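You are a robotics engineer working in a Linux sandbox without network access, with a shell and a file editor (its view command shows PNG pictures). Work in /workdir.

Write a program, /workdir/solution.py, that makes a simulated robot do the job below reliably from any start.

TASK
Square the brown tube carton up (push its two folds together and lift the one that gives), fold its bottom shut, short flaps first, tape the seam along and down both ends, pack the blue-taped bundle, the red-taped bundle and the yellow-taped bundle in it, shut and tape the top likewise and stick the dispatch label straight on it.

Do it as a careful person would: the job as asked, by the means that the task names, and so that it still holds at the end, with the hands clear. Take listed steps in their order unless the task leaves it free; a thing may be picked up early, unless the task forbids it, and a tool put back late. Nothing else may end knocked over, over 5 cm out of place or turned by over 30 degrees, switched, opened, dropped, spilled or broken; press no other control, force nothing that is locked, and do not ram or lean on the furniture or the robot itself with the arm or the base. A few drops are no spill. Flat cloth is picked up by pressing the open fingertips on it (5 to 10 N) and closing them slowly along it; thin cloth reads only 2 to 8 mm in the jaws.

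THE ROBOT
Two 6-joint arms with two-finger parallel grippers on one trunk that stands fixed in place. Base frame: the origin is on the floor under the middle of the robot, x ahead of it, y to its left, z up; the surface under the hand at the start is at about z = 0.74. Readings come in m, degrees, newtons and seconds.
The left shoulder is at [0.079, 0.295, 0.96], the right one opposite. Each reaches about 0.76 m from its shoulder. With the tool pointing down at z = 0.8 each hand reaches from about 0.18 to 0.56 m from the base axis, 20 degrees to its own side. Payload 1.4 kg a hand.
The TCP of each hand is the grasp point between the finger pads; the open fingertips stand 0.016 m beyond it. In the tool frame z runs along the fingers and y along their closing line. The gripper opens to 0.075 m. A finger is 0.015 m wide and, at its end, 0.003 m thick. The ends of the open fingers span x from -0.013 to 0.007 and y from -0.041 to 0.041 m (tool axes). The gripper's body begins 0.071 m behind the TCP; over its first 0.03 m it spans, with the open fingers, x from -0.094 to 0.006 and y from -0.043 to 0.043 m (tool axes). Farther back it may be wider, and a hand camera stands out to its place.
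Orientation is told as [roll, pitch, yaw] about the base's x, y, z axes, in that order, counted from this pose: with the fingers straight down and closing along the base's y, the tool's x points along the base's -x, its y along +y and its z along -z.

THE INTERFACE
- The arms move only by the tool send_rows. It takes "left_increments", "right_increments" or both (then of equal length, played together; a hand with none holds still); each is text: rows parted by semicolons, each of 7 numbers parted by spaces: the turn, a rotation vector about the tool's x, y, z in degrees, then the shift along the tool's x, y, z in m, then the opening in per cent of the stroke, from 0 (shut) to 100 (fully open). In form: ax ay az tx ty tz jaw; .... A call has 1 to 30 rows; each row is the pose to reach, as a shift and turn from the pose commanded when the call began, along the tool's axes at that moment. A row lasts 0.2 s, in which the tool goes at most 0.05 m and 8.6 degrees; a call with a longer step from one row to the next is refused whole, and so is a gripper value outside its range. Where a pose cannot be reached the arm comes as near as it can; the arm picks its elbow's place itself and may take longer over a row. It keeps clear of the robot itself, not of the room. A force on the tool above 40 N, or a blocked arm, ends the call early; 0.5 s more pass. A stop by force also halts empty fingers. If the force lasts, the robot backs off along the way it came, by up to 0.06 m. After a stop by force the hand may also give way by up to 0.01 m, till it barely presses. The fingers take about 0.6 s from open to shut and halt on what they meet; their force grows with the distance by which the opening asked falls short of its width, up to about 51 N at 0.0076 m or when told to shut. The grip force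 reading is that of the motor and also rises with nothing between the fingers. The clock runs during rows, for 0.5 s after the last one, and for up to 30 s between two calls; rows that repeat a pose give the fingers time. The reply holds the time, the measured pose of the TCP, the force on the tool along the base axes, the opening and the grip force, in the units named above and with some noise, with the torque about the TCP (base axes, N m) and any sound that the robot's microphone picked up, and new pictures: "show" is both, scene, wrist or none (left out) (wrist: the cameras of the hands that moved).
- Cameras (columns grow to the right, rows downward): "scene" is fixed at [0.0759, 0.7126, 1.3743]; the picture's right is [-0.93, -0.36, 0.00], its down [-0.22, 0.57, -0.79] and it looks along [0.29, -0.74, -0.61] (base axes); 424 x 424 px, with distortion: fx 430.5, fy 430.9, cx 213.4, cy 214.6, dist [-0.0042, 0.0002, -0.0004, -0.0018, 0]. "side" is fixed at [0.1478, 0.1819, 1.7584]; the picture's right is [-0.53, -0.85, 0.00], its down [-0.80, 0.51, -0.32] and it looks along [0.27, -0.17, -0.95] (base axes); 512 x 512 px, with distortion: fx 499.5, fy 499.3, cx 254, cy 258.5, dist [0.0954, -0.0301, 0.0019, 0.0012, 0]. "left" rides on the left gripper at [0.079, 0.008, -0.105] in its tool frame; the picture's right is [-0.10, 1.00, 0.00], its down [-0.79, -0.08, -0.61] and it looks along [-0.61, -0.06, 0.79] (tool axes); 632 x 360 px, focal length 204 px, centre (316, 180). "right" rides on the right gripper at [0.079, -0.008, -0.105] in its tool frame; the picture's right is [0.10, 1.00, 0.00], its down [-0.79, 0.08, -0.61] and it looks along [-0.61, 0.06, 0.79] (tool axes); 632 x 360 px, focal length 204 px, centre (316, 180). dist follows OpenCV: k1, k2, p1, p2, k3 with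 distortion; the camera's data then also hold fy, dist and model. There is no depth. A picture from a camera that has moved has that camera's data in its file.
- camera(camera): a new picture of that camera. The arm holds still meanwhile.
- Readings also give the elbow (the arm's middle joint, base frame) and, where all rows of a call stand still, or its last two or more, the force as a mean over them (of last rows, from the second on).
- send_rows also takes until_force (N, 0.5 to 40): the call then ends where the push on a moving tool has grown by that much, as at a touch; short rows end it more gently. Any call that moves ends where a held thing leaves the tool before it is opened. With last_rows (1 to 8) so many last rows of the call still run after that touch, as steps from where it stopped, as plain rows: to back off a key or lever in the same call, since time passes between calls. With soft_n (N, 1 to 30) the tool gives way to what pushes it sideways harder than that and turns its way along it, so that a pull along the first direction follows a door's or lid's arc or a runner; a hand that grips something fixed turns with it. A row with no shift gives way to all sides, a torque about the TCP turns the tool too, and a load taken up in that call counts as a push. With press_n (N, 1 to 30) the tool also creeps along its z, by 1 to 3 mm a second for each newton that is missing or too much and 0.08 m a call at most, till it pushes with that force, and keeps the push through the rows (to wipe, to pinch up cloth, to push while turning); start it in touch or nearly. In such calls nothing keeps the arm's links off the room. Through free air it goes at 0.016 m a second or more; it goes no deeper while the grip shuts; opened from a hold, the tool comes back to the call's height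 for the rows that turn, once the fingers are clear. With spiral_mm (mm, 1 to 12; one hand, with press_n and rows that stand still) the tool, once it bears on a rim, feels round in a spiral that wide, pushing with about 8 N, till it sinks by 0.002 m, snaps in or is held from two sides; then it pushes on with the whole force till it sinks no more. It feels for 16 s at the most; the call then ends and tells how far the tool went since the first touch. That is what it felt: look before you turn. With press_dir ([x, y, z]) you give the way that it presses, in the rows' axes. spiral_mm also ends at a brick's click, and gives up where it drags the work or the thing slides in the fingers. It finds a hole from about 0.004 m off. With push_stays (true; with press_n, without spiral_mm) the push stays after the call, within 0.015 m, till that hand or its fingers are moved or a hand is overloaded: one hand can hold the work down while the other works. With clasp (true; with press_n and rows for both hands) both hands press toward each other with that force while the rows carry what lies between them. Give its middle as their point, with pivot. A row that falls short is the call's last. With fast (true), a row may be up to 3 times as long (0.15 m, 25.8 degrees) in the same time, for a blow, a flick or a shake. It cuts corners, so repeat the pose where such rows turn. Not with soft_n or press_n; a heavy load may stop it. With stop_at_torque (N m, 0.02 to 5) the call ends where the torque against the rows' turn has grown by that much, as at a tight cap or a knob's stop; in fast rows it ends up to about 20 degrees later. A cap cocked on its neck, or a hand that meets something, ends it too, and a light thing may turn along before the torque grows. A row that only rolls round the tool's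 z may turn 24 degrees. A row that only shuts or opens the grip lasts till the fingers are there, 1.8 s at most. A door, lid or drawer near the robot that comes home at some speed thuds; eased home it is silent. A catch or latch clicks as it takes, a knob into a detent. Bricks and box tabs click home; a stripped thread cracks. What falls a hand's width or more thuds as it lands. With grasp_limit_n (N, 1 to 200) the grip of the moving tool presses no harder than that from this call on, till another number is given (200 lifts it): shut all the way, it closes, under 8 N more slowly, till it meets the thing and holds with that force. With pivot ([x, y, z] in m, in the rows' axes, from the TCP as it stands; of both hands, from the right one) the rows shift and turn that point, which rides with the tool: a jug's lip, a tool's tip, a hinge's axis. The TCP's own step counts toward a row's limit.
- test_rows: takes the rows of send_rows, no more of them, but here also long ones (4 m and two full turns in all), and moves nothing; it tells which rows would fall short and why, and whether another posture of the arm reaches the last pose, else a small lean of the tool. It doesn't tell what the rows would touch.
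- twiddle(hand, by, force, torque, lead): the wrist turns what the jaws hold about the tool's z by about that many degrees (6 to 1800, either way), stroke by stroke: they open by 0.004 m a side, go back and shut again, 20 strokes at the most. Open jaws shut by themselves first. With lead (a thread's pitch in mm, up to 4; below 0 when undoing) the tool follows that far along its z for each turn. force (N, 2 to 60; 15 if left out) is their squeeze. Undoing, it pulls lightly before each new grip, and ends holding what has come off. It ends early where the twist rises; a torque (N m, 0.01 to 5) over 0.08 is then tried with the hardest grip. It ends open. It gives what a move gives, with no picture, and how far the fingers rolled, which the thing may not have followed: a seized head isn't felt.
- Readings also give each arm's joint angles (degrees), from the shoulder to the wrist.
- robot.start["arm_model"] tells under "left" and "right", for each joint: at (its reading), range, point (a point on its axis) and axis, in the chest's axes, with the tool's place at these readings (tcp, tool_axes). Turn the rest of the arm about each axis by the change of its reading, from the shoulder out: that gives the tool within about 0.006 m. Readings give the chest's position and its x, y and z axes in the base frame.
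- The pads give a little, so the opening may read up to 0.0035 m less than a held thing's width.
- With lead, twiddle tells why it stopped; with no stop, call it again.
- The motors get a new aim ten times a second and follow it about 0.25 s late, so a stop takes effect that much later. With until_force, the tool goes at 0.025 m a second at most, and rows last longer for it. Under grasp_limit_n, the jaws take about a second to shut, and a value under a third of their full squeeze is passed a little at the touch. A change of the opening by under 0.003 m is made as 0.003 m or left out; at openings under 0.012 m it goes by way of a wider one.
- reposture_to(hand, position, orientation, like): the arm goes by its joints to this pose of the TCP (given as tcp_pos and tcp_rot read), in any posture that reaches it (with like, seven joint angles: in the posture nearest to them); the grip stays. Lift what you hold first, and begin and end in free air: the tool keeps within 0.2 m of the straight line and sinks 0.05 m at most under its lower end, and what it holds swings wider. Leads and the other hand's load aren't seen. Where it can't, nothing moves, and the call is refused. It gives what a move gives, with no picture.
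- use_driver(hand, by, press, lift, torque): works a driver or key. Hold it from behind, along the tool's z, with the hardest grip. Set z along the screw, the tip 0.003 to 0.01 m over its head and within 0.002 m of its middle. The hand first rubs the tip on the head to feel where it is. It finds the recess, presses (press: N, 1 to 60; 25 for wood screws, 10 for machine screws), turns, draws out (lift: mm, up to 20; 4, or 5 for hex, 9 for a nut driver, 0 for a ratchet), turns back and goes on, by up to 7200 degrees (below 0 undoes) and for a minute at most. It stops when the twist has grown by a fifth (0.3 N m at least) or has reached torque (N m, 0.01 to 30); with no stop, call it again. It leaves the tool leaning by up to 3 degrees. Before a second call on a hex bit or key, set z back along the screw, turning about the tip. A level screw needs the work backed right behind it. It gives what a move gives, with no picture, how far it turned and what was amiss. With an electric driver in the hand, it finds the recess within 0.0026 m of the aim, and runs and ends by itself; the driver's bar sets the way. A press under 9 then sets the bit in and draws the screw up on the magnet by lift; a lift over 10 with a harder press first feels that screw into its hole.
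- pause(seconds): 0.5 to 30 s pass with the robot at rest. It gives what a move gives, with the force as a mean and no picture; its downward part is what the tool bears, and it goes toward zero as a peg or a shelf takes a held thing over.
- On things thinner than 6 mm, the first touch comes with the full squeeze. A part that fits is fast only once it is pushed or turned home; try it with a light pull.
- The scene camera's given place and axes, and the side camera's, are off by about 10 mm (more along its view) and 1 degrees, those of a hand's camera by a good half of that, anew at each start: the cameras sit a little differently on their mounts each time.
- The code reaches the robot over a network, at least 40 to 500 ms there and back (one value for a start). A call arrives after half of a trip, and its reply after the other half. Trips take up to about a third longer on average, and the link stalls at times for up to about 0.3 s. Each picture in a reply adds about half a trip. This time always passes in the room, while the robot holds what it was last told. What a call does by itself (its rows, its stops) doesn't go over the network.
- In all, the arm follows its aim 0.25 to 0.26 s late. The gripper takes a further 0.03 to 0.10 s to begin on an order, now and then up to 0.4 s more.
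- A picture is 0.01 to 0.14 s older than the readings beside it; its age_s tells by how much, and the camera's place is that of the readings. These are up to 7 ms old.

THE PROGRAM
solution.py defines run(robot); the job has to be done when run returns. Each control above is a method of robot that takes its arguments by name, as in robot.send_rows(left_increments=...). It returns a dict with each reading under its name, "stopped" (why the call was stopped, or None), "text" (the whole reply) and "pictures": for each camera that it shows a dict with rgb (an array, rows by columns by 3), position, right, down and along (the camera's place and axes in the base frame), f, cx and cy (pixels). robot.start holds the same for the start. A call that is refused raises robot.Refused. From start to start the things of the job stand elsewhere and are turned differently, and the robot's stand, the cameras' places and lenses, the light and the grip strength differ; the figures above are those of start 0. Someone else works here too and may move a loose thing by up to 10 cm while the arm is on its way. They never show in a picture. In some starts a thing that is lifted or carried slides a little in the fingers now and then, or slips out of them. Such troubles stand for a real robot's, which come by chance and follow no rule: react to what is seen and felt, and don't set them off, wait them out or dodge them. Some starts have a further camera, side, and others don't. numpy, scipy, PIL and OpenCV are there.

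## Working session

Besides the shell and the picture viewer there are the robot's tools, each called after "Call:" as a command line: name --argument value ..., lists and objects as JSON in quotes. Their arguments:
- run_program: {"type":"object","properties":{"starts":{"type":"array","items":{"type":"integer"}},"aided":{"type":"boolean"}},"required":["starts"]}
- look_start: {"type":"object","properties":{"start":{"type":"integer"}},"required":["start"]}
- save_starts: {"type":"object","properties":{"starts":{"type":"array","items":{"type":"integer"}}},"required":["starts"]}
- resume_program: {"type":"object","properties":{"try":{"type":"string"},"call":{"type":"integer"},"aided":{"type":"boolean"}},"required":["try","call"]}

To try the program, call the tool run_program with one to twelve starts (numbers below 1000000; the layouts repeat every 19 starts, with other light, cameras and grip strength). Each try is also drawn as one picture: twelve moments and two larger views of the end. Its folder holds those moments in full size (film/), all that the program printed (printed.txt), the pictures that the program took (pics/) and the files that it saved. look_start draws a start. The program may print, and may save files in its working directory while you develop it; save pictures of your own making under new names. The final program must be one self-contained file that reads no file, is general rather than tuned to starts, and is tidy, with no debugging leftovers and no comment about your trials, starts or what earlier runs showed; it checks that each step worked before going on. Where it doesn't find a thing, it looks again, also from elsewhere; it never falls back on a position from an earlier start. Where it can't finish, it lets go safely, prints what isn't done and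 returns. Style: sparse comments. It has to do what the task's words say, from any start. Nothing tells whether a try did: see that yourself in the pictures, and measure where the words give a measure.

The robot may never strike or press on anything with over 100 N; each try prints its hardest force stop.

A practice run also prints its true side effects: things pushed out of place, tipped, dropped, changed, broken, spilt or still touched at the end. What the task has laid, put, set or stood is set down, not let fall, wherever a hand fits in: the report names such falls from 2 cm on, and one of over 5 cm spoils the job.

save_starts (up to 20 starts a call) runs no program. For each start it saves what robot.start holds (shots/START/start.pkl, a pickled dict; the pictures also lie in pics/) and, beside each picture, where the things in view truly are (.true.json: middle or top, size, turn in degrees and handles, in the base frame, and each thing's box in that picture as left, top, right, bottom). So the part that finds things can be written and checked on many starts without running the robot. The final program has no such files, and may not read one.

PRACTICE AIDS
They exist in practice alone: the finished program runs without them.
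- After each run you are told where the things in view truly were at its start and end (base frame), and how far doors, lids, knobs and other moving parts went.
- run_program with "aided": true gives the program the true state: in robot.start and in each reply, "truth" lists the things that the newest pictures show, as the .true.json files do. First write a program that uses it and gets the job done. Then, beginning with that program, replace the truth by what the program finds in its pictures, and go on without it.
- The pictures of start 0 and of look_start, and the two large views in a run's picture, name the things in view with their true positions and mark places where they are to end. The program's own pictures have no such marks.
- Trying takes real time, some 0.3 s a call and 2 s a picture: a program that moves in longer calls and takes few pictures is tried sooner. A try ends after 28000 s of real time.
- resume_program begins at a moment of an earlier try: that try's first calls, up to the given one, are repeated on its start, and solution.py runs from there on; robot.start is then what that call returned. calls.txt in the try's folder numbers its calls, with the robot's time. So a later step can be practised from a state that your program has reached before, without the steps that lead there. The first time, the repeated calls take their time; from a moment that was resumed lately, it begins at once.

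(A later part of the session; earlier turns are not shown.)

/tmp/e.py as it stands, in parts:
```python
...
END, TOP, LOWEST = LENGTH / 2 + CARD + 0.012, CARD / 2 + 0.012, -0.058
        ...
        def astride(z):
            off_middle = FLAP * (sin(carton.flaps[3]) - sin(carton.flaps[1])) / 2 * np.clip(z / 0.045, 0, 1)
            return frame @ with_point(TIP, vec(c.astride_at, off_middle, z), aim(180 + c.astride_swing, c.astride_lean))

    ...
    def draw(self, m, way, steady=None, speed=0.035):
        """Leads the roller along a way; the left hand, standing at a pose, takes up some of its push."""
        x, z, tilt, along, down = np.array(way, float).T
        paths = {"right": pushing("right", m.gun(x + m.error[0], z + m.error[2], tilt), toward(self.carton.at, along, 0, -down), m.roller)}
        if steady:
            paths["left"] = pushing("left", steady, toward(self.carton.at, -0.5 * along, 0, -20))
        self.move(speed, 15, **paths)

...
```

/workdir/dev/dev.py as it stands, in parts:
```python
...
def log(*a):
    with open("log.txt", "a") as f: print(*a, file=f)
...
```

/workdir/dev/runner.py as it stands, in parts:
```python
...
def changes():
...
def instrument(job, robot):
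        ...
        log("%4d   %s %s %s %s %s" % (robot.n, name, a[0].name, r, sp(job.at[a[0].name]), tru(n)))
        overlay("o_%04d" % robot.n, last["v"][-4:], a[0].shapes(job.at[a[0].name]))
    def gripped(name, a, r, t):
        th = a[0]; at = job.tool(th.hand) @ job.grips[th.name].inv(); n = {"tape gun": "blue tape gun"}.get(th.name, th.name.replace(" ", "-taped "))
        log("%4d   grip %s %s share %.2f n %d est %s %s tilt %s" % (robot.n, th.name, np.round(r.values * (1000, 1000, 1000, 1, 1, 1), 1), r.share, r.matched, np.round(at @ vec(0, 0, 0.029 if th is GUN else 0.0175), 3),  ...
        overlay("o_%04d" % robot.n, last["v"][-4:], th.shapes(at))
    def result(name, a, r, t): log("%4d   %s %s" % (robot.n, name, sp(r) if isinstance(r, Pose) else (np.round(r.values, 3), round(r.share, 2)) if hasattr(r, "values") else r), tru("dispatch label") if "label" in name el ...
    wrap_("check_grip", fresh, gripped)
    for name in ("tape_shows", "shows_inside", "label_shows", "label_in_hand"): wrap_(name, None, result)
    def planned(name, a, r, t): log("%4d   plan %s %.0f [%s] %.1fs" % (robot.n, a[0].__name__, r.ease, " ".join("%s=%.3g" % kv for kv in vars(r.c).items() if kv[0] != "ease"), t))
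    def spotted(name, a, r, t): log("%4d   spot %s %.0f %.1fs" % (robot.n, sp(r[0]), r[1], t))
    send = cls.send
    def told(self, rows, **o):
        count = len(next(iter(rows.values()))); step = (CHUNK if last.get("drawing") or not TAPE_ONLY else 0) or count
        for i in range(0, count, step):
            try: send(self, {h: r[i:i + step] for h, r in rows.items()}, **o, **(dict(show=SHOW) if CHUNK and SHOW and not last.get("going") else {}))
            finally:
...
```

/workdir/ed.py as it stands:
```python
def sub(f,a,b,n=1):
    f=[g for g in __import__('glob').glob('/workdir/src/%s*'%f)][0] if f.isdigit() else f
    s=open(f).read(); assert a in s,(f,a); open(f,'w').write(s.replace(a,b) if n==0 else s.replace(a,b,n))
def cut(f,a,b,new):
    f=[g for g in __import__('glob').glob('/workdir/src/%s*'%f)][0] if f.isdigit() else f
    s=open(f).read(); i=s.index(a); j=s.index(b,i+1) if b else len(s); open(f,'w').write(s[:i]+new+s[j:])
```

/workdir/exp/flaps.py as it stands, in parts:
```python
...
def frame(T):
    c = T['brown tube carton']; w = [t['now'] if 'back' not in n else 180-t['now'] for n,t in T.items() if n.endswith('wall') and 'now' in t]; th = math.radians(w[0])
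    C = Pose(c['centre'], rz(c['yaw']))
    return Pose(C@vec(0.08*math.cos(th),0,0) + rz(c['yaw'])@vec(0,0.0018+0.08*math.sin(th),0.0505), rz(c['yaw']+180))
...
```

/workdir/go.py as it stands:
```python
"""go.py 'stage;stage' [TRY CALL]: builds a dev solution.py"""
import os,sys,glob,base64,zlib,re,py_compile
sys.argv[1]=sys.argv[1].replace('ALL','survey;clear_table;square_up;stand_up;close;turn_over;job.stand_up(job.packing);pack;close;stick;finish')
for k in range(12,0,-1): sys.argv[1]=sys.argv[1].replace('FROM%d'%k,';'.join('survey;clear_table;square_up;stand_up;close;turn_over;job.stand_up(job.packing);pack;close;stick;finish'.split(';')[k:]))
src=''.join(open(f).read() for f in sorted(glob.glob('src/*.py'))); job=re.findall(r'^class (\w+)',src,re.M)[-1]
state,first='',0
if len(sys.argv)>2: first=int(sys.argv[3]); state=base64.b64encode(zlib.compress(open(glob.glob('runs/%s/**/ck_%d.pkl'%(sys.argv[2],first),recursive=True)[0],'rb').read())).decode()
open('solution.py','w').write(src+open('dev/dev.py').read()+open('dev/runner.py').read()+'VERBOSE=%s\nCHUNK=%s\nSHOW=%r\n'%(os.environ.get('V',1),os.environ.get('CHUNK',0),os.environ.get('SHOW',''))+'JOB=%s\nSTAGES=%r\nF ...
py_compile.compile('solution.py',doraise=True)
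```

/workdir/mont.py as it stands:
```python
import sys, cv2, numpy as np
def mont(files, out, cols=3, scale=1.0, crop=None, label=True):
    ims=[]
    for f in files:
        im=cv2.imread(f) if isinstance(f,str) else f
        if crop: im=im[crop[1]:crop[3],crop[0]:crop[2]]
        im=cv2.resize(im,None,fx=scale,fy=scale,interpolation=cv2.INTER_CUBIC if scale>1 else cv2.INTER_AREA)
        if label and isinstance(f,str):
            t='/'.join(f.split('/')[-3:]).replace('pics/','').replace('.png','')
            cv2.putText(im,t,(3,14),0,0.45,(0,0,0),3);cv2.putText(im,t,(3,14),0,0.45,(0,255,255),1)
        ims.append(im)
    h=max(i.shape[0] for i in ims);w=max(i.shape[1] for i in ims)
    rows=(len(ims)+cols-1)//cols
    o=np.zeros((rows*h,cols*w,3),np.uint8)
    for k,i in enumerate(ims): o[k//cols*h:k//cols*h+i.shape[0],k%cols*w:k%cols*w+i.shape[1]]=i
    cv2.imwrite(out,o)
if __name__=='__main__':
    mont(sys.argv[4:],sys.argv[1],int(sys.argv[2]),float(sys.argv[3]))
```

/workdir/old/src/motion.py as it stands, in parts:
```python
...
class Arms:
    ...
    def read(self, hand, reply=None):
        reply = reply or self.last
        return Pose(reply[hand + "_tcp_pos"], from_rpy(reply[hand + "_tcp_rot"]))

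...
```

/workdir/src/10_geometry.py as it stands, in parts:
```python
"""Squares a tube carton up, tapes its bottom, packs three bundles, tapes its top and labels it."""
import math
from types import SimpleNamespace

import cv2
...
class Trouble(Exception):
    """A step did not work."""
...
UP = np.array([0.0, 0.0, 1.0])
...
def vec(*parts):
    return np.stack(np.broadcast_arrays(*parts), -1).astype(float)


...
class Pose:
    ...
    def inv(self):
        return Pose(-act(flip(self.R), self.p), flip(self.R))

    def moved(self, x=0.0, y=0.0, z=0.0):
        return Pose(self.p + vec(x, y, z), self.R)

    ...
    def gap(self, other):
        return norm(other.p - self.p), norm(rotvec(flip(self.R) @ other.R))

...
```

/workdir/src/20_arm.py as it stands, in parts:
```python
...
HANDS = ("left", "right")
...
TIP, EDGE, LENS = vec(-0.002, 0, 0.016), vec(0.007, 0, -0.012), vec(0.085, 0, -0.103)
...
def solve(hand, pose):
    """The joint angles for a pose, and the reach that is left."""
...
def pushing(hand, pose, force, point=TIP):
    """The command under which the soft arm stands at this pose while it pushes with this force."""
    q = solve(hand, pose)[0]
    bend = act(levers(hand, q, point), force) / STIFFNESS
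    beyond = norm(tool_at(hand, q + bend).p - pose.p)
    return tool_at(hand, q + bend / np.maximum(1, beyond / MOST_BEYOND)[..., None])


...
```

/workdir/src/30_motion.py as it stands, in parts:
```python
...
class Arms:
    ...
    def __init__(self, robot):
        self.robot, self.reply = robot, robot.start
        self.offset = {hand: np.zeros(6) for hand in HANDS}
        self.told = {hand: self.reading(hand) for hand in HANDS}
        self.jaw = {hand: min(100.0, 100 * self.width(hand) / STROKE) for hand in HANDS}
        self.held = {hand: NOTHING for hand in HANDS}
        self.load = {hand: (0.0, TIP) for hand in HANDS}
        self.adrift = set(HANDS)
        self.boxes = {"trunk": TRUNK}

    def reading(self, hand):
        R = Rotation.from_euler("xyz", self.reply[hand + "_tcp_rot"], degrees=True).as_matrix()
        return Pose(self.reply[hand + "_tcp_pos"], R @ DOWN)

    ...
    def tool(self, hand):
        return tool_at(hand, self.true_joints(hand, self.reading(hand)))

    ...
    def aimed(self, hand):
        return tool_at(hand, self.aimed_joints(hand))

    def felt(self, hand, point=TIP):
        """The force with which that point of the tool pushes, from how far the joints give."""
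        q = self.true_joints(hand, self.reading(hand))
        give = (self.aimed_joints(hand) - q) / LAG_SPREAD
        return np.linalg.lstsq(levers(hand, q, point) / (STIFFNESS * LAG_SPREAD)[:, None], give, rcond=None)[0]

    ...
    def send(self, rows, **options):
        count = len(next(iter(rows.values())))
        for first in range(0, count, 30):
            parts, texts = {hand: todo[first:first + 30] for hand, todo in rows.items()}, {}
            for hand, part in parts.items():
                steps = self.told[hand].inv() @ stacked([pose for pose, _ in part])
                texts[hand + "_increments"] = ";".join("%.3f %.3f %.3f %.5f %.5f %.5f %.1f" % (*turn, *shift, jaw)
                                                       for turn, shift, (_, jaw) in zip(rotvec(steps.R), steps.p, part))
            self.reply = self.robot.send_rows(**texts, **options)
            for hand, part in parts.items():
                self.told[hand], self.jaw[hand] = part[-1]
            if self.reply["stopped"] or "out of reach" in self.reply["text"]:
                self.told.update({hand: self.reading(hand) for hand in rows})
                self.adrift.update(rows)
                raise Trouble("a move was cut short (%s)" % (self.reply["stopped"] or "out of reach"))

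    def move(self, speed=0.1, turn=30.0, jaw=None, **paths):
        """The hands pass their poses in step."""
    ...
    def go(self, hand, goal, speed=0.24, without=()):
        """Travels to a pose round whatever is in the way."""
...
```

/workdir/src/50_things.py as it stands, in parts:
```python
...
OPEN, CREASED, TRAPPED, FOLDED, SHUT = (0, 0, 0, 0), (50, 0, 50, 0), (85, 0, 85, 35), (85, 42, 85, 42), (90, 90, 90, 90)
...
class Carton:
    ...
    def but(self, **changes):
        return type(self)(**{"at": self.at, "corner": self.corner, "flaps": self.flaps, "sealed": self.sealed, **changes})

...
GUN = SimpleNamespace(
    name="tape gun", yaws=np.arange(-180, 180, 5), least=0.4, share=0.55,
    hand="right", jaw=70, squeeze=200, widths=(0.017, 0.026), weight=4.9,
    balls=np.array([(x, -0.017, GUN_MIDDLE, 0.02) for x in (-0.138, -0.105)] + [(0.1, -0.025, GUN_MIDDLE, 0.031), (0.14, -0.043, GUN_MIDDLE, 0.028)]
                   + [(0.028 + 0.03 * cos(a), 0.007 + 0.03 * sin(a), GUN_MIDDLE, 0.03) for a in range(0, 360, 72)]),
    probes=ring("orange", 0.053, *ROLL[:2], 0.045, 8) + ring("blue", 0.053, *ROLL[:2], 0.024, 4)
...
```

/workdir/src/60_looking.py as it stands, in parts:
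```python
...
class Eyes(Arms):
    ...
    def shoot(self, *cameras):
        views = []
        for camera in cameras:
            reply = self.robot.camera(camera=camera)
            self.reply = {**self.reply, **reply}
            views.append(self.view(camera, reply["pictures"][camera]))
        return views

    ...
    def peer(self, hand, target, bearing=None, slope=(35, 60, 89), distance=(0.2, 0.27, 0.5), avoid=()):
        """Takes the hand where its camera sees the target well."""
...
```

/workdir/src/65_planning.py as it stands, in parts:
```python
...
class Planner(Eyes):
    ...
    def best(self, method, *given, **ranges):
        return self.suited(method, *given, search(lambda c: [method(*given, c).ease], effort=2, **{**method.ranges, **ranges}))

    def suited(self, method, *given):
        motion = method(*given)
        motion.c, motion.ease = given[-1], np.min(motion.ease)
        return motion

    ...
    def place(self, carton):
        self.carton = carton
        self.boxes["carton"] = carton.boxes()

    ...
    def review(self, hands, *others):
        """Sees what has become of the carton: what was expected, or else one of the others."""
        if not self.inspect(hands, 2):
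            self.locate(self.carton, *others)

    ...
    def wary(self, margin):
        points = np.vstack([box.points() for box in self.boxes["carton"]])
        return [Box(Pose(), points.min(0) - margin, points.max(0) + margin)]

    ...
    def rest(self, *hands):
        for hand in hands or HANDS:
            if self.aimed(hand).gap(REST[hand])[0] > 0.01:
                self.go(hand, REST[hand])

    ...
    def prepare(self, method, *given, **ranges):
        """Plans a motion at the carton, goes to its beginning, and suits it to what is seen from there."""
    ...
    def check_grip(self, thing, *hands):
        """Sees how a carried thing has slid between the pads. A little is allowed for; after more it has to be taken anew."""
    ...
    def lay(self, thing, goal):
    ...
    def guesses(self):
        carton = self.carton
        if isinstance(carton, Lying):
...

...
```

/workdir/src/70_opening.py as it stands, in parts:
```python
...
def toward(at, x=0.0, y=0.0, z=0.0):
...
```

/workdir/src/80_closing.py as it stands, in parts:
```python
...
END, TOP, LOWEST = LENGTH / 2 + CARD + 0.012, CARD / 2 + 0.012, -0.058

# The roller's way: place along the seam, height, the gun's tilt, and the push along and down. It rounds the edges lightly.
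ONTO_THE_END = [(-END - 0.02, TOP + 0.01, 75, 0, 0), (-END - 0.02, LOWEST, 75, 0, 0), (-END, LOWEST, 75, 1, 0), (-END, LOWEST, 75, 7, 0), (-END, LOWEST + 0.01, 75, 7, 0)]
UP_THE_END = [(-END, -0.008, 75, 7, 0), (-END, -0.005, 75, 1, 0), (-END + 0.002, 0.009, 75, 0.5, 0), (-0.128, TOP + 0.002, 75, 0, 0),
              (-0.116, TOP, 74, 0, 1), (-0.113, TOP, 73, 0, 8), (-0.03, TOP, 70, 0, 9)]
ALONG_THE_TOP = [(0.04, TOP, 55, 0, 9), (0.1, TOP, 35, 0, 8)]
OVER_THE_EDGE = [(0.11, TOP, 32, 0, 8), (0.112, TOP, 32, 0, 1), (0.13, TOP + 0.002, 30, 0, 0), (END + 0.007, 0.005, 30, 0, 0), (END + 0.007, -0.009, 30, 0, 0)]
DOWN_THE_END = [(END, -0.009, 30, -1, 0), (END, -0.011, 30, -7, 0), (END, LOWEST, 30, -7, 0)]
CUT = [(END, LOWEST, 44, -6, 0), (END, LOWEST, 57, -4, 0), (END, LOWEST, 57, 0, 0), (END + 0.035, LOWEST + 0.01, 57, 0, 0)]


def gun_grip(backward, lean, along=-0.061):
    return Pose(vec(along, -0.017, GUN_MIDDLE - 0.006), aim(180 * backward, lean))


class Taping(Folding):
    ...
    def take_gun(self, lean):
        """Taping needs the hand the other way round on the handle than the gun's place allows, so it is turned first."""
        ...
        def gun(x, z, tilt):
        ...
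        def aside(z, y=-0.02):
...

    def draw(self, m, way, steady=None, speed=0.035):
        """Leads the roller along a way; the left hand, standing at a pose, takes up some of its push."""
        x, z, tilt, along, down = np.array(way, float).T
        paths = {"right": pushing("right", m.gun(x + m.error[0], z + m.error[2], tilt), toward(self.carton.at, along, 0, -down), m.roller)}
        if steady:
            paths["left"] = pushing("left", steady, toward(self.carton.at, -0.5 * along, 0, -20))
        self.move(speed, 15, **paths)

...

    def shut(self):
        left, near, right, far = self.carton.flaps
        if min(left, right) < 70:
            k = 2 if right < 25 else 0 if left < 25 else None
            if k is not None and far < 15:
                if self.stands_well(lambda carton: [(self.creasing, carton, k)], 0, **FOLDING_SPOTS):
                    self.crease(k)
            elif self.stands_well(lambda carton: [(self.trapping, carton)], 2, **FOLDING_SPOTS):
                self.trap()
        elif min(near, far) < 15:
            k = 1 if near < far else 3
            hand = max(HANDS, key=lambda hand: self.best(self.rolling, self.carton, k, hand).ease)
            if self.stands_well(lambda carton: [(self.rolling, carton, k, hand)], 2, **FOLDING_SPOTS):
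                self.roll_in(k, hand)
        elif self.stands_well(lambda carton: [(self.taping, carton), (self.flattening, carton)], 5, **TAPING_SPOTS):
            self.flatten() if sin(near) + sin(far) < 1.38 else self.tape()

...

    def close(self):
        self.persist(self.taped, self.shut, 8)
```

```bash
cd /workdir && python3 - <<'E'
s=open('go.py').read()
s=s.replace("open('dev/runner.py').read()+","open('dev/runner.py').read()+(open(os.environ['EXP']).read() if 'EXP' in os.environ else '')+")
open('go.py','w').write(s)
E
cat > exp/rule.py <<'E'
def rule(self):
    m = self.prepare(self.taping, lean=-5.35)
    self.check_grip(GUN, *HANDS)
    m = self.suited(self.taping, self.carton, m.c)
    for z, down, jaw in ((0.062, 0, 100), (0.045, 6, 100), (0.035, 9, 75), (0.025, 11, 58), (0.015, 14, 45), (0.005, 18, 35)):
        self.move(0.05, jaw={"left": jaw}, left=pushing("left", m.astride(z), -down * UP))
    T = TOP - 0.007
    self.draw(m, [(-0.175, TOP + 0.02, 72, 0, 0), (-0.112, TOP + 0.02, 72, 0, 0), (-0.112, T + 0.005, 72, 0, 0)], speed=0.06)
    for f in np.arange(0, 8.1, 0.8): self.draw(m, [(-0.112, T, 72, 0, f)], speed=0.015)
    for x in np.arange(-0.109, -0.06, 0.003): self.draw(m, [(x, T, 72, 0, 8)])
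    log("heard release")
    self.draw(m, [(x, T, 72, 0, 0), (x, T + 0.004, 72, 0, 0)])
    for x in np.arange(x, 0.0, 0.004): self.draw(m, [(x, T + 0.004, 72, 0, 0)])
    log("heard again")
    self.draw(m, [(-0.03, T + 0.004, 72, 0, 0), (-0.03, T, 72, 0, 0), (-0.03, T, 72, 0, 8)])
    for z in np.arange(0, 0.08, 0.006): self.draw(m, [(-0.03, T + z, 72, 0, 0)])
    self.shoot("left", "right", *self.fixed)
E
EXP=exp/rule.py CHUNK=30 python3 go.py 'rule(job)' 107_start4 366
```

```text
(no output)
```

Call:
resume_program --try "107_start4" --call 366 --aided true

```text
start 4: the program ran to its end; ended at 728 s after 83 calls; force stops 0; side effects: tube carton back bottom is still touched; tube carton front bottom is still touched; tc gun is still touched; picture: runs/110_start4/film.png
truly, at the start (base frame, m): brown tube carton middle [0.343, -0.011, 0.742], turned -71.0 degrees; blue-taped bundle middle [0.445, 0.186, 0.758], turned -94.0 degrees; brown tube carton inside top [0.301, -0.025, 0.823], turned -71.0 degrees; red-taped bundle middle [0.477, 0.265, 0.758], turned -89.0 degrees; yellow-taped bundle middle [0.498, 0.382, 0.758], turned 109.0 degrees; dispatch label middle [0.705, -0.185, 0.815], turned -101.0 degrees; brown tube carton front bottom flap middle [0.256, -0.04, 0.742], turned to 0.0 degrees (shut 90.0, open 0.0); brown tube carton left bottom flap middle [0.247, -0.001, 0.748], turned to 0.0 degrees (shut 90.0, open 0.0); brown tube carton left wall middle [0.33, 0.027, 0.748], turned to 2.0 degrees (shut 90.0, open 0.0); brown tube carton back bottom flap middle [0.308, -0.192, 0.751], turned to 0.0 degrees (shut 90.0, open 0.0); brown tube carton back wall middle [0.394, -0.162, 0.751], turned to 178.0 degrees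 (shut 90.0, open 0.0); brown tube carton left top flap middle [0.413, 0.055, 0.748], turned to 0.0 degrees (shut 90.0, open 0.0); brown tube carton front top flap middle [0.429, 0.019, 0.742], turned to 0.0 degrees (shut 90.0, open 0.0); brown tube carton back top flap middle [0.481, -0.133, 0.751], turned to 0.0 degrees (shut 90.0, open 0.0); blue tape gun middle [0.443, -0.398, 0.769], turned 5.0 degrees
truly, at the end (base frame, m): brown tube carton middle [0.423, -0.171, 0.871], turned -24.0 degrees; blue-taped bundle middle [0.421, 0.499, 0.758], turned -107.0 degrees; brown tube carton inside top [0.457, -0.096, 0.916], turned -24.0 degrees; red-taped bundle middle [0.431, 0.582, 0.758], turned -108.0 degrees; yellow-taped bundle middle [0.437, 0.666, 0.758], turned -108.0 degrees; dispatch label middle [0.705, -0.185, 0.815], turned -101.0 degrees; brown tube carton left bottom flap middle [0.383, -0.063, 0.918], turned to 90.0 degrees (shut 90.0, open 0.0); brown tube carton front bottom flap middle [0.44, -0.134, 0.922], turned to 90.3 degrees (shut 90.0, open 0.0); brown tube carton back bottom flap middle [0.474, -0.059, 0.922], turned to 90.3 degrees (shut 90.0, open 0.0); blue tape gun middle [0.488, -0.107, 1.164], turned -27.0 degrees; brown tube carton left wall middle [0.346, -0.046, 0.871], turned to 89.8 degrees (shut 90.0, open 0.0); brown tube carton back wall middle [0.491, -0.022, 0.871], turned to 90.2 degrees (shut 90.0, open 0.0); brown tube carton right bottom flap middle [0.531, -0.13, 0.918], turned to 90.0 degrees (shut 90.0, open 0.0); brown tube carton left top flap middle [0.347, -0.046, 0.784], turned to 1.1 degrees (shut 90.0, open 0.0); brown tube carton back top flap middle [0.491, -0.022, 0.78], turned to 0.5 degrees (shut 90.0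, open 0.0); brown tube carton right wall middle [0.568, -0.146, 0.871], turned to 89.8 degrees (shut 90.0, open 0.0)
truly, parts that move: brown tube carton front bottom flap turns from 90 (shut) to 0 (open) degrees: 0 at the start, 0 to 90.3 on the way, 90.3 at the end; brown tube carton left bottom flap turns from 90 (shut) to 0 (open) degrees: 0 at the start, 0 to 90 on the way, 90 at the end; brown tube carton left wall turns from 90 (shut) to 0 (open) degrees: 2 at the start, 2 to 89.8 on the way, 89.8 at the end; brown tube carton back bottom flap turns from 90 (shut) to 0 (open) degrees: 0 at the start, 0 to 90.3 on the way, 90.3 at the end; brown tube carton back wall turns from 90 (shut) to 0 (open) degrees: 178 at the start, 90.2 to 178 on the way, 90.2 at the end; brown tube carton left top flap turns from 90 (shut) to 0 (open) degrees: 0 at the start, 0 to 1.2 on the way, 1.1 at the end; brown tube carton front top flap turns from 90 (shut) to 0 (open) degrees: 0 at the start, 0 to 1.4 on the way, 1.4 at the end; brown tube carton back top flap turns from 90 (shut) to 0 (open) degrees: 0 at the start, -0.4 to 0.5 on the way, 0.5 at the end
```

```bash
cd /workdir && grep "true \[\|heard\|TROUBLE" runs/110_start4/log.txt | sed 's/ *<[0-9]* send_rows> heard:/>>/; s/  */ /g; s/\[ /[/g; s/ n\[.*| f/ f/; s/true //' | cut -c1-60 | paste -sd' ' | fold -w 4000 | head -c 5000; ls runs/110_start4/pics | tail -4
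```

```text
 385 [-113 -1 22] h71 f[0.4 0.2 -0. ]   386 [-116 -3 18] h71 f[-0.1 -0.4 -1.4]   387 [-112 0 13] h71 f[-0.1 -0.4 -1.6]   388 [-112 -2 13] h72 f[0. 0.1 -2.5]   389 [-113 -1 13] h71 f[-0.1 -0.4 -3.6]   390 [-111 -1 13] h72 f[-0.1 -0.5 -4.2]  >> rip  391 [-111 -1 13] h72 f[-0.1 -0.3 -5. ]   392 [-110 -1 14] h72 f[-0. -0.1 -5.6]   393 [-112 -2 13] h72 f[-0.1 0.2 -6.6]   394 [-112 -2 13] h72 f[-0. 0.4 -7.1]   395 [-111 -1 13] h72 f[-0.1 0.3 -8.2]   396 [-111 -1 13] h72 f[-0.1 0.4 -9. ]   397 [-111 -1 13] h72 f[-0.1 0.1 -9.3]   398 [-109 0 13] h72 f[-0.1 -0.1 -9.4]   399 [-108 1 13] h71 f[-0. -0.2 -9.3]   400 [-108 1 13] h71 f[0.1 -0.3 -9.3]   401 [-104 1 13] h71 f[0.1 -0.3 -9.2]   402 [-103 1 13] h71 f[0.1 -0.5 -9.2]  >> rip  403 [-102 1 13] h70 f[0.1 -0.5 -9.2]   404 [-96 0 13] h71 f[0.2 -0.4 -9.1]   405 [-95 1 13] h70 f[0.3 -0.1 -8.9]   406 [-93 1 13] h70 f[0.3 -0.1 -8.9]   407 [-89 1 13] h71 f[0.4 0.1 -8.7]   408 [-86 1 13] h70 f[0.5 0.1 -8.6]   409 [-86 0 13] h70 f[0.5 0.3 -8.6]   410 [-82 0 13] h70 f[0.5 0.4 -8.6]  >> rip  411 [-80 -1 13] h70 f[0.6 0.7 -8.6]   412 [-77 0 13] h70 f[0.5 0.7 -8.5]   413 [-73 -1 13] h70 f[0.5 0.4 -8.6]  heard release  414 [-63 -3 22] h71 f[0.1 0.2 -0.7]   415 [-63 -3 18] h71 f[-0.2 -0.2 -1.4]   416 [-61 -2 20] h71 f[0. -0.2 -0.9]   417 [-58 -3 23] h71 f[-0.1 -0.5 -1.2]   418 [-55 -4 24] h70 f[-0. -0.5 -1.1]   419 [-48 -5 24] h71 f[0. -0.5 -0.9]   420 [-42 -5 21] h71 f[0. -0.3 -1.1]   421 [-40 -4 21] h71 f[-0.2 -0.3 -1.3]   422 [-36 -4 20] h71 f[-0.2 -0.4 -1.3]   423 [-31 -4 22] h71 f[-0.1 -0.4 -1.3]   424 [-27 -5 22] h71 f[0. -0.2 -0.9]   425 [-26 -4 23] h70 f[0.1 -0.5 -1. ]   426 [-21 -3 22] h71 f[-0.1 -0.3 -1.1]   427 [-16 -2 20] h71 f[-0.1 -0.2 -1.1]   428 [-13 -3 22] h71 f[-0.1 -0.3 -1.3]   429 [-8 -3 21] h71 f[0.1 -0.1 -0.8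]   430 [-5 -3 22] h70 f[0.2 -0.3 -0.8]  heard again >> rip  431 [-32 0 13] h71 f[-0.2 -0.1 -8.9]   432 [-31 -3 17] h71 f[-0. -0.2 -0.8]   433 [-33 -2 20] h71 f[0. -0.1 -0.9]   434 [-31 0 24] h71 f[0.3 0. -0.3]   435 [-31 0 30] h71 f[0.4 -0. 0.1]   436 [-29 -1 37] h71 f[0.2 -0.4 -0.5]   437 [-28 -3 44] h72 f[0.2 0.8 -0.2]   438 [-31 -2 49] h71 f[0.2 0.7 -0.3]   439 [-32 -2 56] h71 f[0.2 0.4 -0.4]   440 [-30 -2 62] h71 f[0.3 0.6 -0.2]   441 [-33 -2 68] h71 f[0.2 0.1 -0.7]   442 [-29 -3 75] h72 f[0.2 0.3 -0.4]   443 [-32 -4 80] h71 f[0.2 0.9 -0.4]   444 [-31 -2 87] h71 f[0.1 0.2 -0.4]   445 [-31 -3 91] h71 f[0.1 0. -0.9] 
498_scene.json
498_scene.png
499_side.json
499_side.png
```

```bash
cd /workdir && ls runs/110_start4/pics | tail -8 | paste -sd' '; python3 mont.py v/m.png 2 1.3 runs/110_start4/pics/496_left.png runs/110_start4/pics/497_right.png runs/110_start4/pics/498_scene.png runs/110_start4/pics/499_side.png
```

```text
496_left.json 496_left.png 497_right.json 497_right.png 498_scene.json 498_scene.png 499_side.json 499_side.png
```

View /workdir/v/m.png

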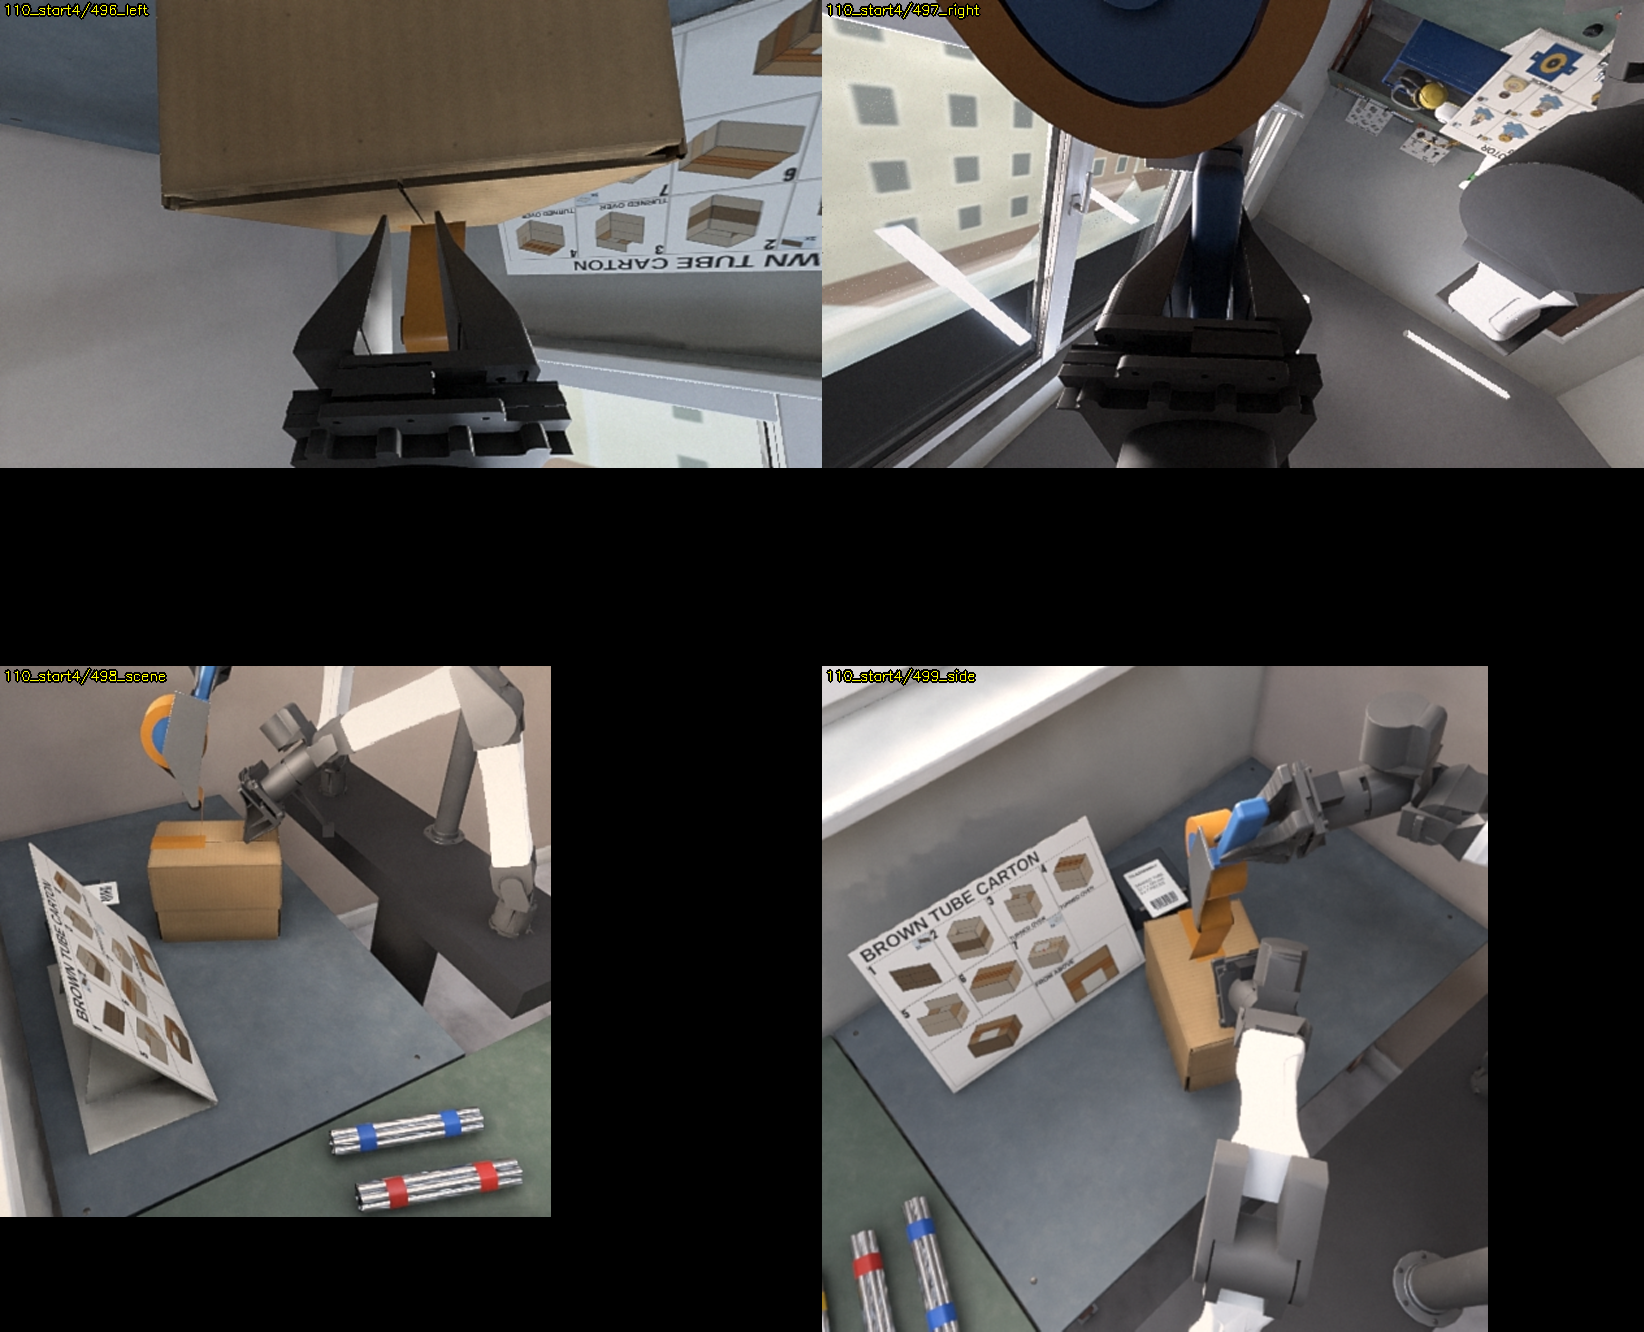

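```bash
cd /workdir
cat > /tmp/e.py <<'E'
from ed import *
cut('80',"# The roller's way: place","def gun_grip",'''# The roller's way: place along the seam, height, the gun's tilt, and the push along and down. It rounds the edges lightly.
ONTO_THE_END = [(-END - 0.015, LOWEST, 75, 0, 0), (-END, LOWEST, 75, 1, 0), (-END, LOWEST, 75, 6.5, 0), (-END, LOWEST + 0.01, 75, 6.5, 0)]
UP_THE_END = [(-END, -0.007, 75, 6.5, 0), (-END, -0.005, 75, 1, 0), (-END, 0.009, 75, 0, 0), (-0.128, TOP + 0.004, 75, 0, 0), (-0.116, TOP + 0.004, 74, 0, 0)]
ONTO_THE_TOP = [(-0.113, TOP, 73, 0, 1), (-0.112, TOP, 73, 0, 8), (-0.025, TOP, 70, 0, 8)]
ALONG_THE_TOP = [(0.04, TOP, 55, 0, 8), (0.1, TOP, 35, 0, 8)]
OVER_THE_EDGE = [(0.116, TOP, 32, 0, 7), (0.116, TOP, 32, 0, 1), (0.133, TOP + 0.002, 30, 0, 0), (END + 0.008, 0.004, 30, 0, 0), (END + 0.008, -0.012, 30, 0, 0),
                 (END, -0.012, 30, -1, 0), (END, -0.014, 30, -6.5, 0)]
DOWN_THE_END = [(END, LOWEST, 30, -6.5, 0)]


''')
cut('80',"    def draw(self","    def shut(self",'''    def draw(self, m, way):
        """Leads the roller along a way. Gives the sounds: the tape rips as it is laid, and snaps when it is cut or torn."""
        x, z, tilt, along, down = np.array(way, float).T
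        self.sounds = []
        self.move(0.035, 15, right=pushing("right", m.gun(x + m.error[0], z + m.error[2], tilt), toward(self.carton.at, along, 0, -down), m.roller))
        return self.sounds

    def roller_error(self, m, axis, touched):
        """Where the roller is reckoned to be while it touches the carton tells how far the reckoning is off."""
        m.error[axis] = np.clip((self.carton.frame.inv() @ self.tool("right") @ m.roller)[axis] - touched, -0.015, 0.015)

    def tape(self):
        """The left hand holds the long flaps down, then the carton, while the right draws the gun up, along and down."""
        lean = self.best(self.taping, self.carton).c.lean
        self.take_gun(lean)
        self.lay_tape(lean)

    def lay_tape(self, lean):
        m = self.prepare(self.taping, lean=lean)
        self.check_grip(GUN, *HANDS)
        m, at = self.suited(self.taping, self.carton, m.c), self.carton.at
        for z, along, down, jaw in ((0.062, 0, 0, 100), (0.045, 0, 6, 100), (0.035, 0, 9, 75), (0.025, 0, 11, 58), (0.015, 0, 14, 45), (0.005, -2.5, 18, 35)):
            self.move(0.05, jaw={"left": jaw}, left=pushing("left", m.astride(z), toward(at, along, 0, -down)))
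        self.draw(m, ONTO_THE_END)
        self.roller_error(m, 0, -END)
        up, top = self.draw(m, UP_THE_END), self.draw(m, ONTO_THE_TOP)
        self.move(0.1, left=[pushing("left", m.astride(0.005), -10 * UP), m.astride(0.01), m.astride(0.05)])
        self.move(0.15, jaw={"left": 0}, left=m.aside(0.04, -0.085))
        top += self.draw(m, ALONG_THE_TOP)
        self.roller_error(m, 2, TOP)
        m.error[0] = 0
        self.move(0.1, left=[m.aside(0.025), m.aside(0.006), pushing("left", m.aside(0.002), toward(at, 2.5, 0, -18))])
        top += self.draw(m, OVER_THE_EDGE)
        self.roller_error(m, 0, END)
        down = self.draw(m, DOWN_THE_END)
        cut = any("snap" in self.draw(m, [(END, LOWEST, tilt, -5, 0)]) for tilt in (44, 52, 58, 64))
        self.draw(m, [(END, LOWEST, 52, 0, 0), (END + 0.035, LOWEST + 0.01, 57, 0, 0)])
        self.move(0.1, left=[m.aside(0.005), m.aside(0.05)])
        self.place(self.carton.but(flaps=SHUT))
        self.strip_whole = cut and all("rip" in part and "snap" not in part for part in (up, top, down))
        self.rest("left")
        self.lay(GUN, self.at[GUN.name])
        self.review(["left"], *self.guesses())
        if not self.taped():
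            raise Trouble("the tape does not run along the seam and down both ends")

    def taped(self):
        return self.strip_whole and min(self.carton.flaps) > 78

''')
sub('80',"    def close(self):\n","    def close(self):\n        self.strip_whole = False\n")
sub('30','''            self.reply = self.robot.send_rows(**texts, **options)
''','''            self.reply = self.robot.send_rows(**texts, **options)
            self.sounds += re.findall(r"\\w+", "".join(re.findall("heard:(.*)", self.reply["text"])))
''')
sub('30',"        self.adrift = set(HANDS)\n","        self.adrift, self.sounds = set(HANDS), []\n")
sub('10',"import math\n","import math\nimport re\n")
sub('dev/runner.py','("tape_shows", "shows_inside"','("taped", "shows_inside"')
E
./py /tmp/e.py && cat > exp/look.py <<'E'
def ends(self):
    carton = self.carton
    for k, hand in ((0, "left"), (2, "right")):
        wall = carton.wall(k); facing = wall.yaw + 180
        if self.peer(hand, wall @ vec(0, 0, -0.02), (facing - 65, facing, facing + 65, 12), (10, 40, 62, 8), (0.15, 0.22, 0.45), self.wary(0.03)): self.shoot(hand)
    self.shoot(*self.fixed)
E
EXP=exp/look.py CHUNK=6 python3 go.py 'job.lay_tape(-5.35);ends(job)' 107_start4 366
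```

```text
(no output)
```

Call:
resume_program --try "107_start4" --call 366 --aided true

```text
start 4: the program ran to its end; ended at 760 s after 75 calls; force stops 0; side effects: none; picture: runs/111_start4/film.png
truly, at the start (base frame, m): brown tube carton middle [0.343, -0.011, 0.742], turned -71.0 degrees; blue-taped bundle middle [0.445, 0.186, 0.758], turned -94.0 degrees; brown tube carton inside top [0.301, -0.025, 0.823], turned -71.0 degrees; red-taped bundle middle [0.477, 0.265, 0.758], turned -89.0 degrees; yellow-taped bundle middle [0.498, 0.382, 0.758], turned 109.0 degrees; dispatch label middle [0.705, -0.185, 0.815], turned -101.0 degrees; brown tube carton front bottom flap middle [0.256, -0.04, 0.742], turned to 0.0 degrees (shut 90.0, open 0.0); brown tube carton left bottom flap middle [0.247, -0.001, 0.748], turned to 0.0 degrees (shut 90.0, open 0.0); brown tube carton left wall middle [0.33, 0.027, 0.748], turned to 2.0 degrees (shut 90.0, open 0.0); brown tube carton back bottom flap middle [0.308, -0.192, 0.751], turned to 0.0 degrees (shut 90.0, open 0.0); brown tube carton back wall middle [0.394, -0.162, 0.751], turned to 178.0 degrees (shut 90.0, open 0.0); brown tube carton left top flap middle [0.413, 0.055, 0.748], turned to 0.0 degrees (shut 90.0, open 0.0); brown tube carton front top flap middle [0.429, 0.019, 0.742], turned to 0.0 degrees (shut 90.0, open 0.0); brown tube carton back top flap middle [0.481, -0.133, 0.751], turned to 0.0 degrees (shut 90.0, open 0.0); blue tape gun middle [0.443, -0.398, 0.769], turned 5.0 degrees
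truly, at the end (base frame, m): brown tube carton middle [0.268, -0.056, 0.871], turned -31.0 degrees; blue-taped bundle middle [0.421, 0.499, 0.758], turned -107.0 degrees; brown tube carton inside top [0.31, 0.014, 0.916], turned -31.0 degrees; red-taped bundle middle [0.431, 0.582, 0.758], turned -108.0 degrees; yellow-taped bundle middle [0.437, 0.666, 0.758], turned -108.0 degrees; dispatch label middle [0.705, -0.185, 0.815], turned -101.0 degrees; brown tube carton right bottom flap middle [0.376, -0.027, 0.918], turned to 89.7 degrees (shut 90.0, open 0.0); brown tube carton back bottom flap middle [0.325, 0.053, 0.922], turned to 89.5 degrees (shut 90.0, open 0.0); brown tube carton front bottom flap middle [0.289, -0.021, 0.922], turned to 89.8 degrees (shut 90.0, open 0.0); brown tube carton back wall middle [0.346, 0.088, 0.871], turned to 87.7 degrees (shut 90.0, open 0.0); brown tube carton right wall middle [0.412, -0.047, 0.871], turned to 92.3 degrees (shut 90.0, open 0.0); brown tube carton left bottom flap middle [0.238, 0.059, 0.918], turned to 89.7 degrees (shut 90.0, open 0.0); brown tube carton left wall middle [0.203, 0.079, 0.871], turned to 92.3 degrees (shut 90.0, open 0.0); brown tube carton right top flap middle [0.411, -0.046, 0.784], turned to 0.8 degrees (shut 90.0, open 0.0); brown tube carton back top flap middle [0.346, 0.087, 0.78], turned to 1.5 degrees (shut 90.0, open 0.0); brown tube carton front top flap middle [0.267, -0.056, 0.78], turned to -0.4 degrees (shut 90.0, open 0.0)
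truly, parts that move: brown tube carton front bottom flap turns from 90 (shut) to 0 (open) degrees: 0 at the start, 0 to 90.3 on the way, 89.8 at the end; brown tube carton left bottom flap turns from 90 (shut) to 0 (open) degrees: 0 at the start, 0 to 90 on the way, 89.7 at the end; brown tube carton left wall turns from 90 (shut) to 0 (open) degrees: 2 at the start, 2 to 92.3 on the way, 92.3 at the end; brown tube carton back bottom flap turns from 90 (shut) to 0 (open) degrees: 0 at the start, 0 to 90.3 on the way, 89.5 at the end; brown tube carton back wall turns from 90 (shut) to 0 (open) degrees: 178 at the start, 87.7 to 178 on the way, 87.7 at the end; brown tube carton left top flap turns from 90 (shut) to 0 (open) degrees: 0 at the start, 0 to 1.2 on the way, 1 at the end; brown tube carton front top flap turns from 90 (shut) to 0 (open) degrees: 0 at the start, -0.4 to 1.4 on the way, -0.4 at the end; brown tube carton back top flap turns from 90 (shut) to 0 (open) degrees: 0 at the start, -0.4 to 1.5 on the way, 1.5 at the end
TROUBLE job.lay_tape(-5.35) the tape does not run along the seam and down both ends
```

```bash
cd /workdir && sed -n '/^ 38[3-9]/,$p' runs/111_start4/log.txt | sed 's/ *<[0-9]* send_rows> heard:/>>/; s/  */ /g; s/\[ /[/g; s/ n\[[^|]*|/ |/; s/true //' | cut -c1-150 | head -c 7000
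```

```text
 383 L[384 -61 924.6] f[0.5 0.3 -13.3] w33.8 bb90
 384 L[393 -65 922.6] f[1.5 -0.1 -17.3] w25.8 
 385 [-159 2 -36] h74 | est [-156 -1 -42] h75 | f[0.1 -0.2 -0.5] 
 386 [-138 0 -48] h74 | est [-135 -3 -54] h75 | f[1. -0.2 -0.8] 
 387 [-136 1 -48] h74 | est [-129 -3 -56] h76 | f[4.3 -0.1 -1.8] 
>> rip
 388 [-135 4 -53] h79 | est [-104 2 -58] h80 | f[5. -0.4 -0.2] car(401 -162 871 -24)
>> rip
 389 [-135 0 -13] h77 | est [-103 -1 -19] h78 | f[5.7 0.4 -0.2] 
 390 [-134 2 3] h76 | est [-104 0 -4] h77 | f[2.5 -0.5 -0.7] 
 391 [-142 0 11] h75 | est [-116 0 5] h76 | f[0.3 0.7 0.1] 
 392 [-127 -1 28] h73 | est [-101 -2 22] h74 | f[-0. -0.7 -0.8] 
>> rip
 393 [-121 4 13] h73 | est [-94 4 6] h74 | f[0.2 -0.3 -2.9] 
 394 [-129 10 7] h73 | est [-100 9 -2] h74 | f[1.5 -0. -5.4] 
 395 [-137 18 -20] h72 | est [-87 29 -28] h73 | f[4.3 0.3 -1.2] car(379 -154 871 -28)
 396 [-136 18 -21] h70 | est [-50 34 -28] h72 | f[4.5 0.3 -0.9] car(344 -136 871 -31)
 397 [-135 19 -19] h69 | est [-31 36 -25] h71 | f[4.8 -0.5 -1.6] car(327 -126 871 -32)
>> snap
 398 L[391 -59 967.8] f[-1.7 0.8 2.3] w25.8 gun(449 -110 1035 -65) car(273 -92 871 -34)
 399 L[477 -9 961.2] f[-0.2 0.6 0.7] w0.0 gun(447 -109 1032 -67) car(270 -91 871 -34)
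 400 [-143 26 -40] h70 | est [39 43 -45] h73 | f[1.6 -0.5 -2.7] car(259 -83 871 -35)
 401 [-143 44 -31] h62 | est [42 45 -37] h64 | f[2.2 -1.3 -4.6] car(263 -77 871 -32)
 402 [-144 44 -18] h53 | est [44 47 -25] h56 | f[2.7 -1.6 -5.9] car(261 -77 877 -32) lw92
 403 [-138 54 -10] h43 | est [51 50 -18] h46 | f[4.6 -0.2 -4.5] car(263 -73 872 -31)
 404 [-136 58 6] h32 | est [58 63 -4] h35 | f[5.5 -1.2 -5.9] car(260 -75 875 -33)
 405 [-86 33 14] h31 | est [101 28 4] h33 | f[-1.7 -4.4 -10.2] car(260 -66 871 -35)
 406 L[430 -45 881.6] f[-2.1 -0.3 -12.3] w0.0 gun(272 -18 1053 -28)
 407 [-66 12 13] h30 | est [115 3 5] h32 | f[-1.8 -2.5 -6.8] 
 408 [-56 8 15] h30 | est [122 -3 9] h32 | f[-0.5 0.2 -1.1] 
 409 [-36 8 15] h28 | est [142 -7 9] h30 | f[-0.2 0.3 -1.4] 
>> rip
 410 [-51 5 15] h26 | est [125 -6 8] h27 | f[-1.6 -1. -4. ] 
 411 [-90 34 14] h20 | est [91 31 8] h22 | f[-1.3 -0.2 -2.6] 
 412 [-109 26 14] h16 | est [71 24 6] h18 | f[-2.9 -2.6 -7.5] 
 413 [-113 24 16] h15 | est [69 23 6] h18 | f[-2.5 -2.5 -7.8] 
 414 [-135 33 -2] h24 | est [52 35 -10] h26 | f[1.4 -0.9 -5.5] 
 415 [-136 26 -2] h30 | est [51 28 -11] h33 | f[1.4 -1.5 -4.8] 
 416 [-134 16 -10] h39 | est [51 17 -17] h41 | f[0.9 -1.3 -3.7] 
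>> snap
 417 [-136 13 -14] h46 | est [49 12 -21] h47 | f[-1.2 -4.6 -5.8] bt1
 418 [-135 12 -11] h42 | est [53 10 -19] h44 | f[4.1 -1.3 -4.1] 
 419 [-135 28 -10] h39 | est [63 29 -20] h44 | f[12.6 4.7 1. ] 
 420 [-135 34 -11] h39 | est [64 34 -20] h44 | f[13.8 5. 1.7] 
 421 L[452 -68 973.2] f[-0.1 0.3 0.5] w0.0 gun(331 -56 1043 -30) car(259 -63 874 -34)
 426 R[457 -422 756.0] f[-0.5 -0.4 -3.4] w21.9 gun(480 -370 777 54) car(268 -56 871 -31)
 427 R[456 -422 747.2] f[-0.4 -0.5 -2.5] w21.9 gun(480 -370 771 54)
 428 R[454 -426 745.3] f[-0. 0.3 -1.8] w52.9 
 429 R[452 -424 803.3] f[-0.1 -0.3 0. ] w52.9 
 432 check tape gun True (0.479 -0.360 54.5) true(0.480 -0.370 0.769 53.0)
 435 inspect False C(0.450 -0.089 156.4) c89 f[90 90 90 90] share [0.13] n 63 true(0.268 -0.056 0.871 -31.0)
 441 locate None C(0.297 0.022 149.9) c93 f[89 92 88 95] share [0.08, 0.11, 0.16, 0.93, 0.93, 0.93, 0.77, 0.92] n 610 true(0.268 -0.056 0.871 -31.0)
 441 taped False 
 441 TROUBLE in lay_tape: the tape does not run along the seam and down both ends
 441 END t=759 cpu=17
```

```bash
cd /workdir && cat > exp/block.py <<'E'
def block(self):
    global MOST_BEYOND
    m = self.prepare(self.taping, lean=-5.35)
    at = self.carton.at
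    def rep(tag):
        a, b = self.told["left"], self.reading("left")
        log("heard", tag, "gap %.3f %.1f" % a.gap(b), np.round(solve("left", a)[0] - solve("left", b)[0], 1), np.round(at.R.T @ self.felt("left"), 1), np.round(1000 * (self.carton.frame.inv() @ self.tool("left") @ TIP), 1), self.reply["left_force"], changes())
    for z, down, jaw in ((0.062, 0, 100), (0.045, 6, 100), (0.035, 9, 75), (0.025, 11, 58), (0.015, 14, 45), (0.005, 15, 35)):
        self.move(0.05, jaw={"left": jaw}, left=pushing("left", m.astride(z), -down * UP))
    MOST_BEYOND = 1
    rep("start")
    for along in (-1, -2, -3, -4, -5, -6, -7, -4, 0):
        self.move(0.05, left=pushing("left", m.astride(0.005), toward(at, along, 0, -15))); rep("along %d" % along)
    for down in (16, 17, 18, 19, 20, 21, 22, 24, 26, 28):
        p = pushing("left", m.astride(0.005), -down * UP)
        self.move(0.05, left=p); rep("down %d" % down)
        self.move(0.05, left=[p] * 8); rep("static")
        self.move(0.05, left=[p] * 8, right=[self.aimed("right").moved(z=0.001 * k) for k in range(8)]); rep("both")
E
EXP=exp/block.py V=0 python3 go.py 'block(job)' 107_start4 366
```

```text
(no output)
```

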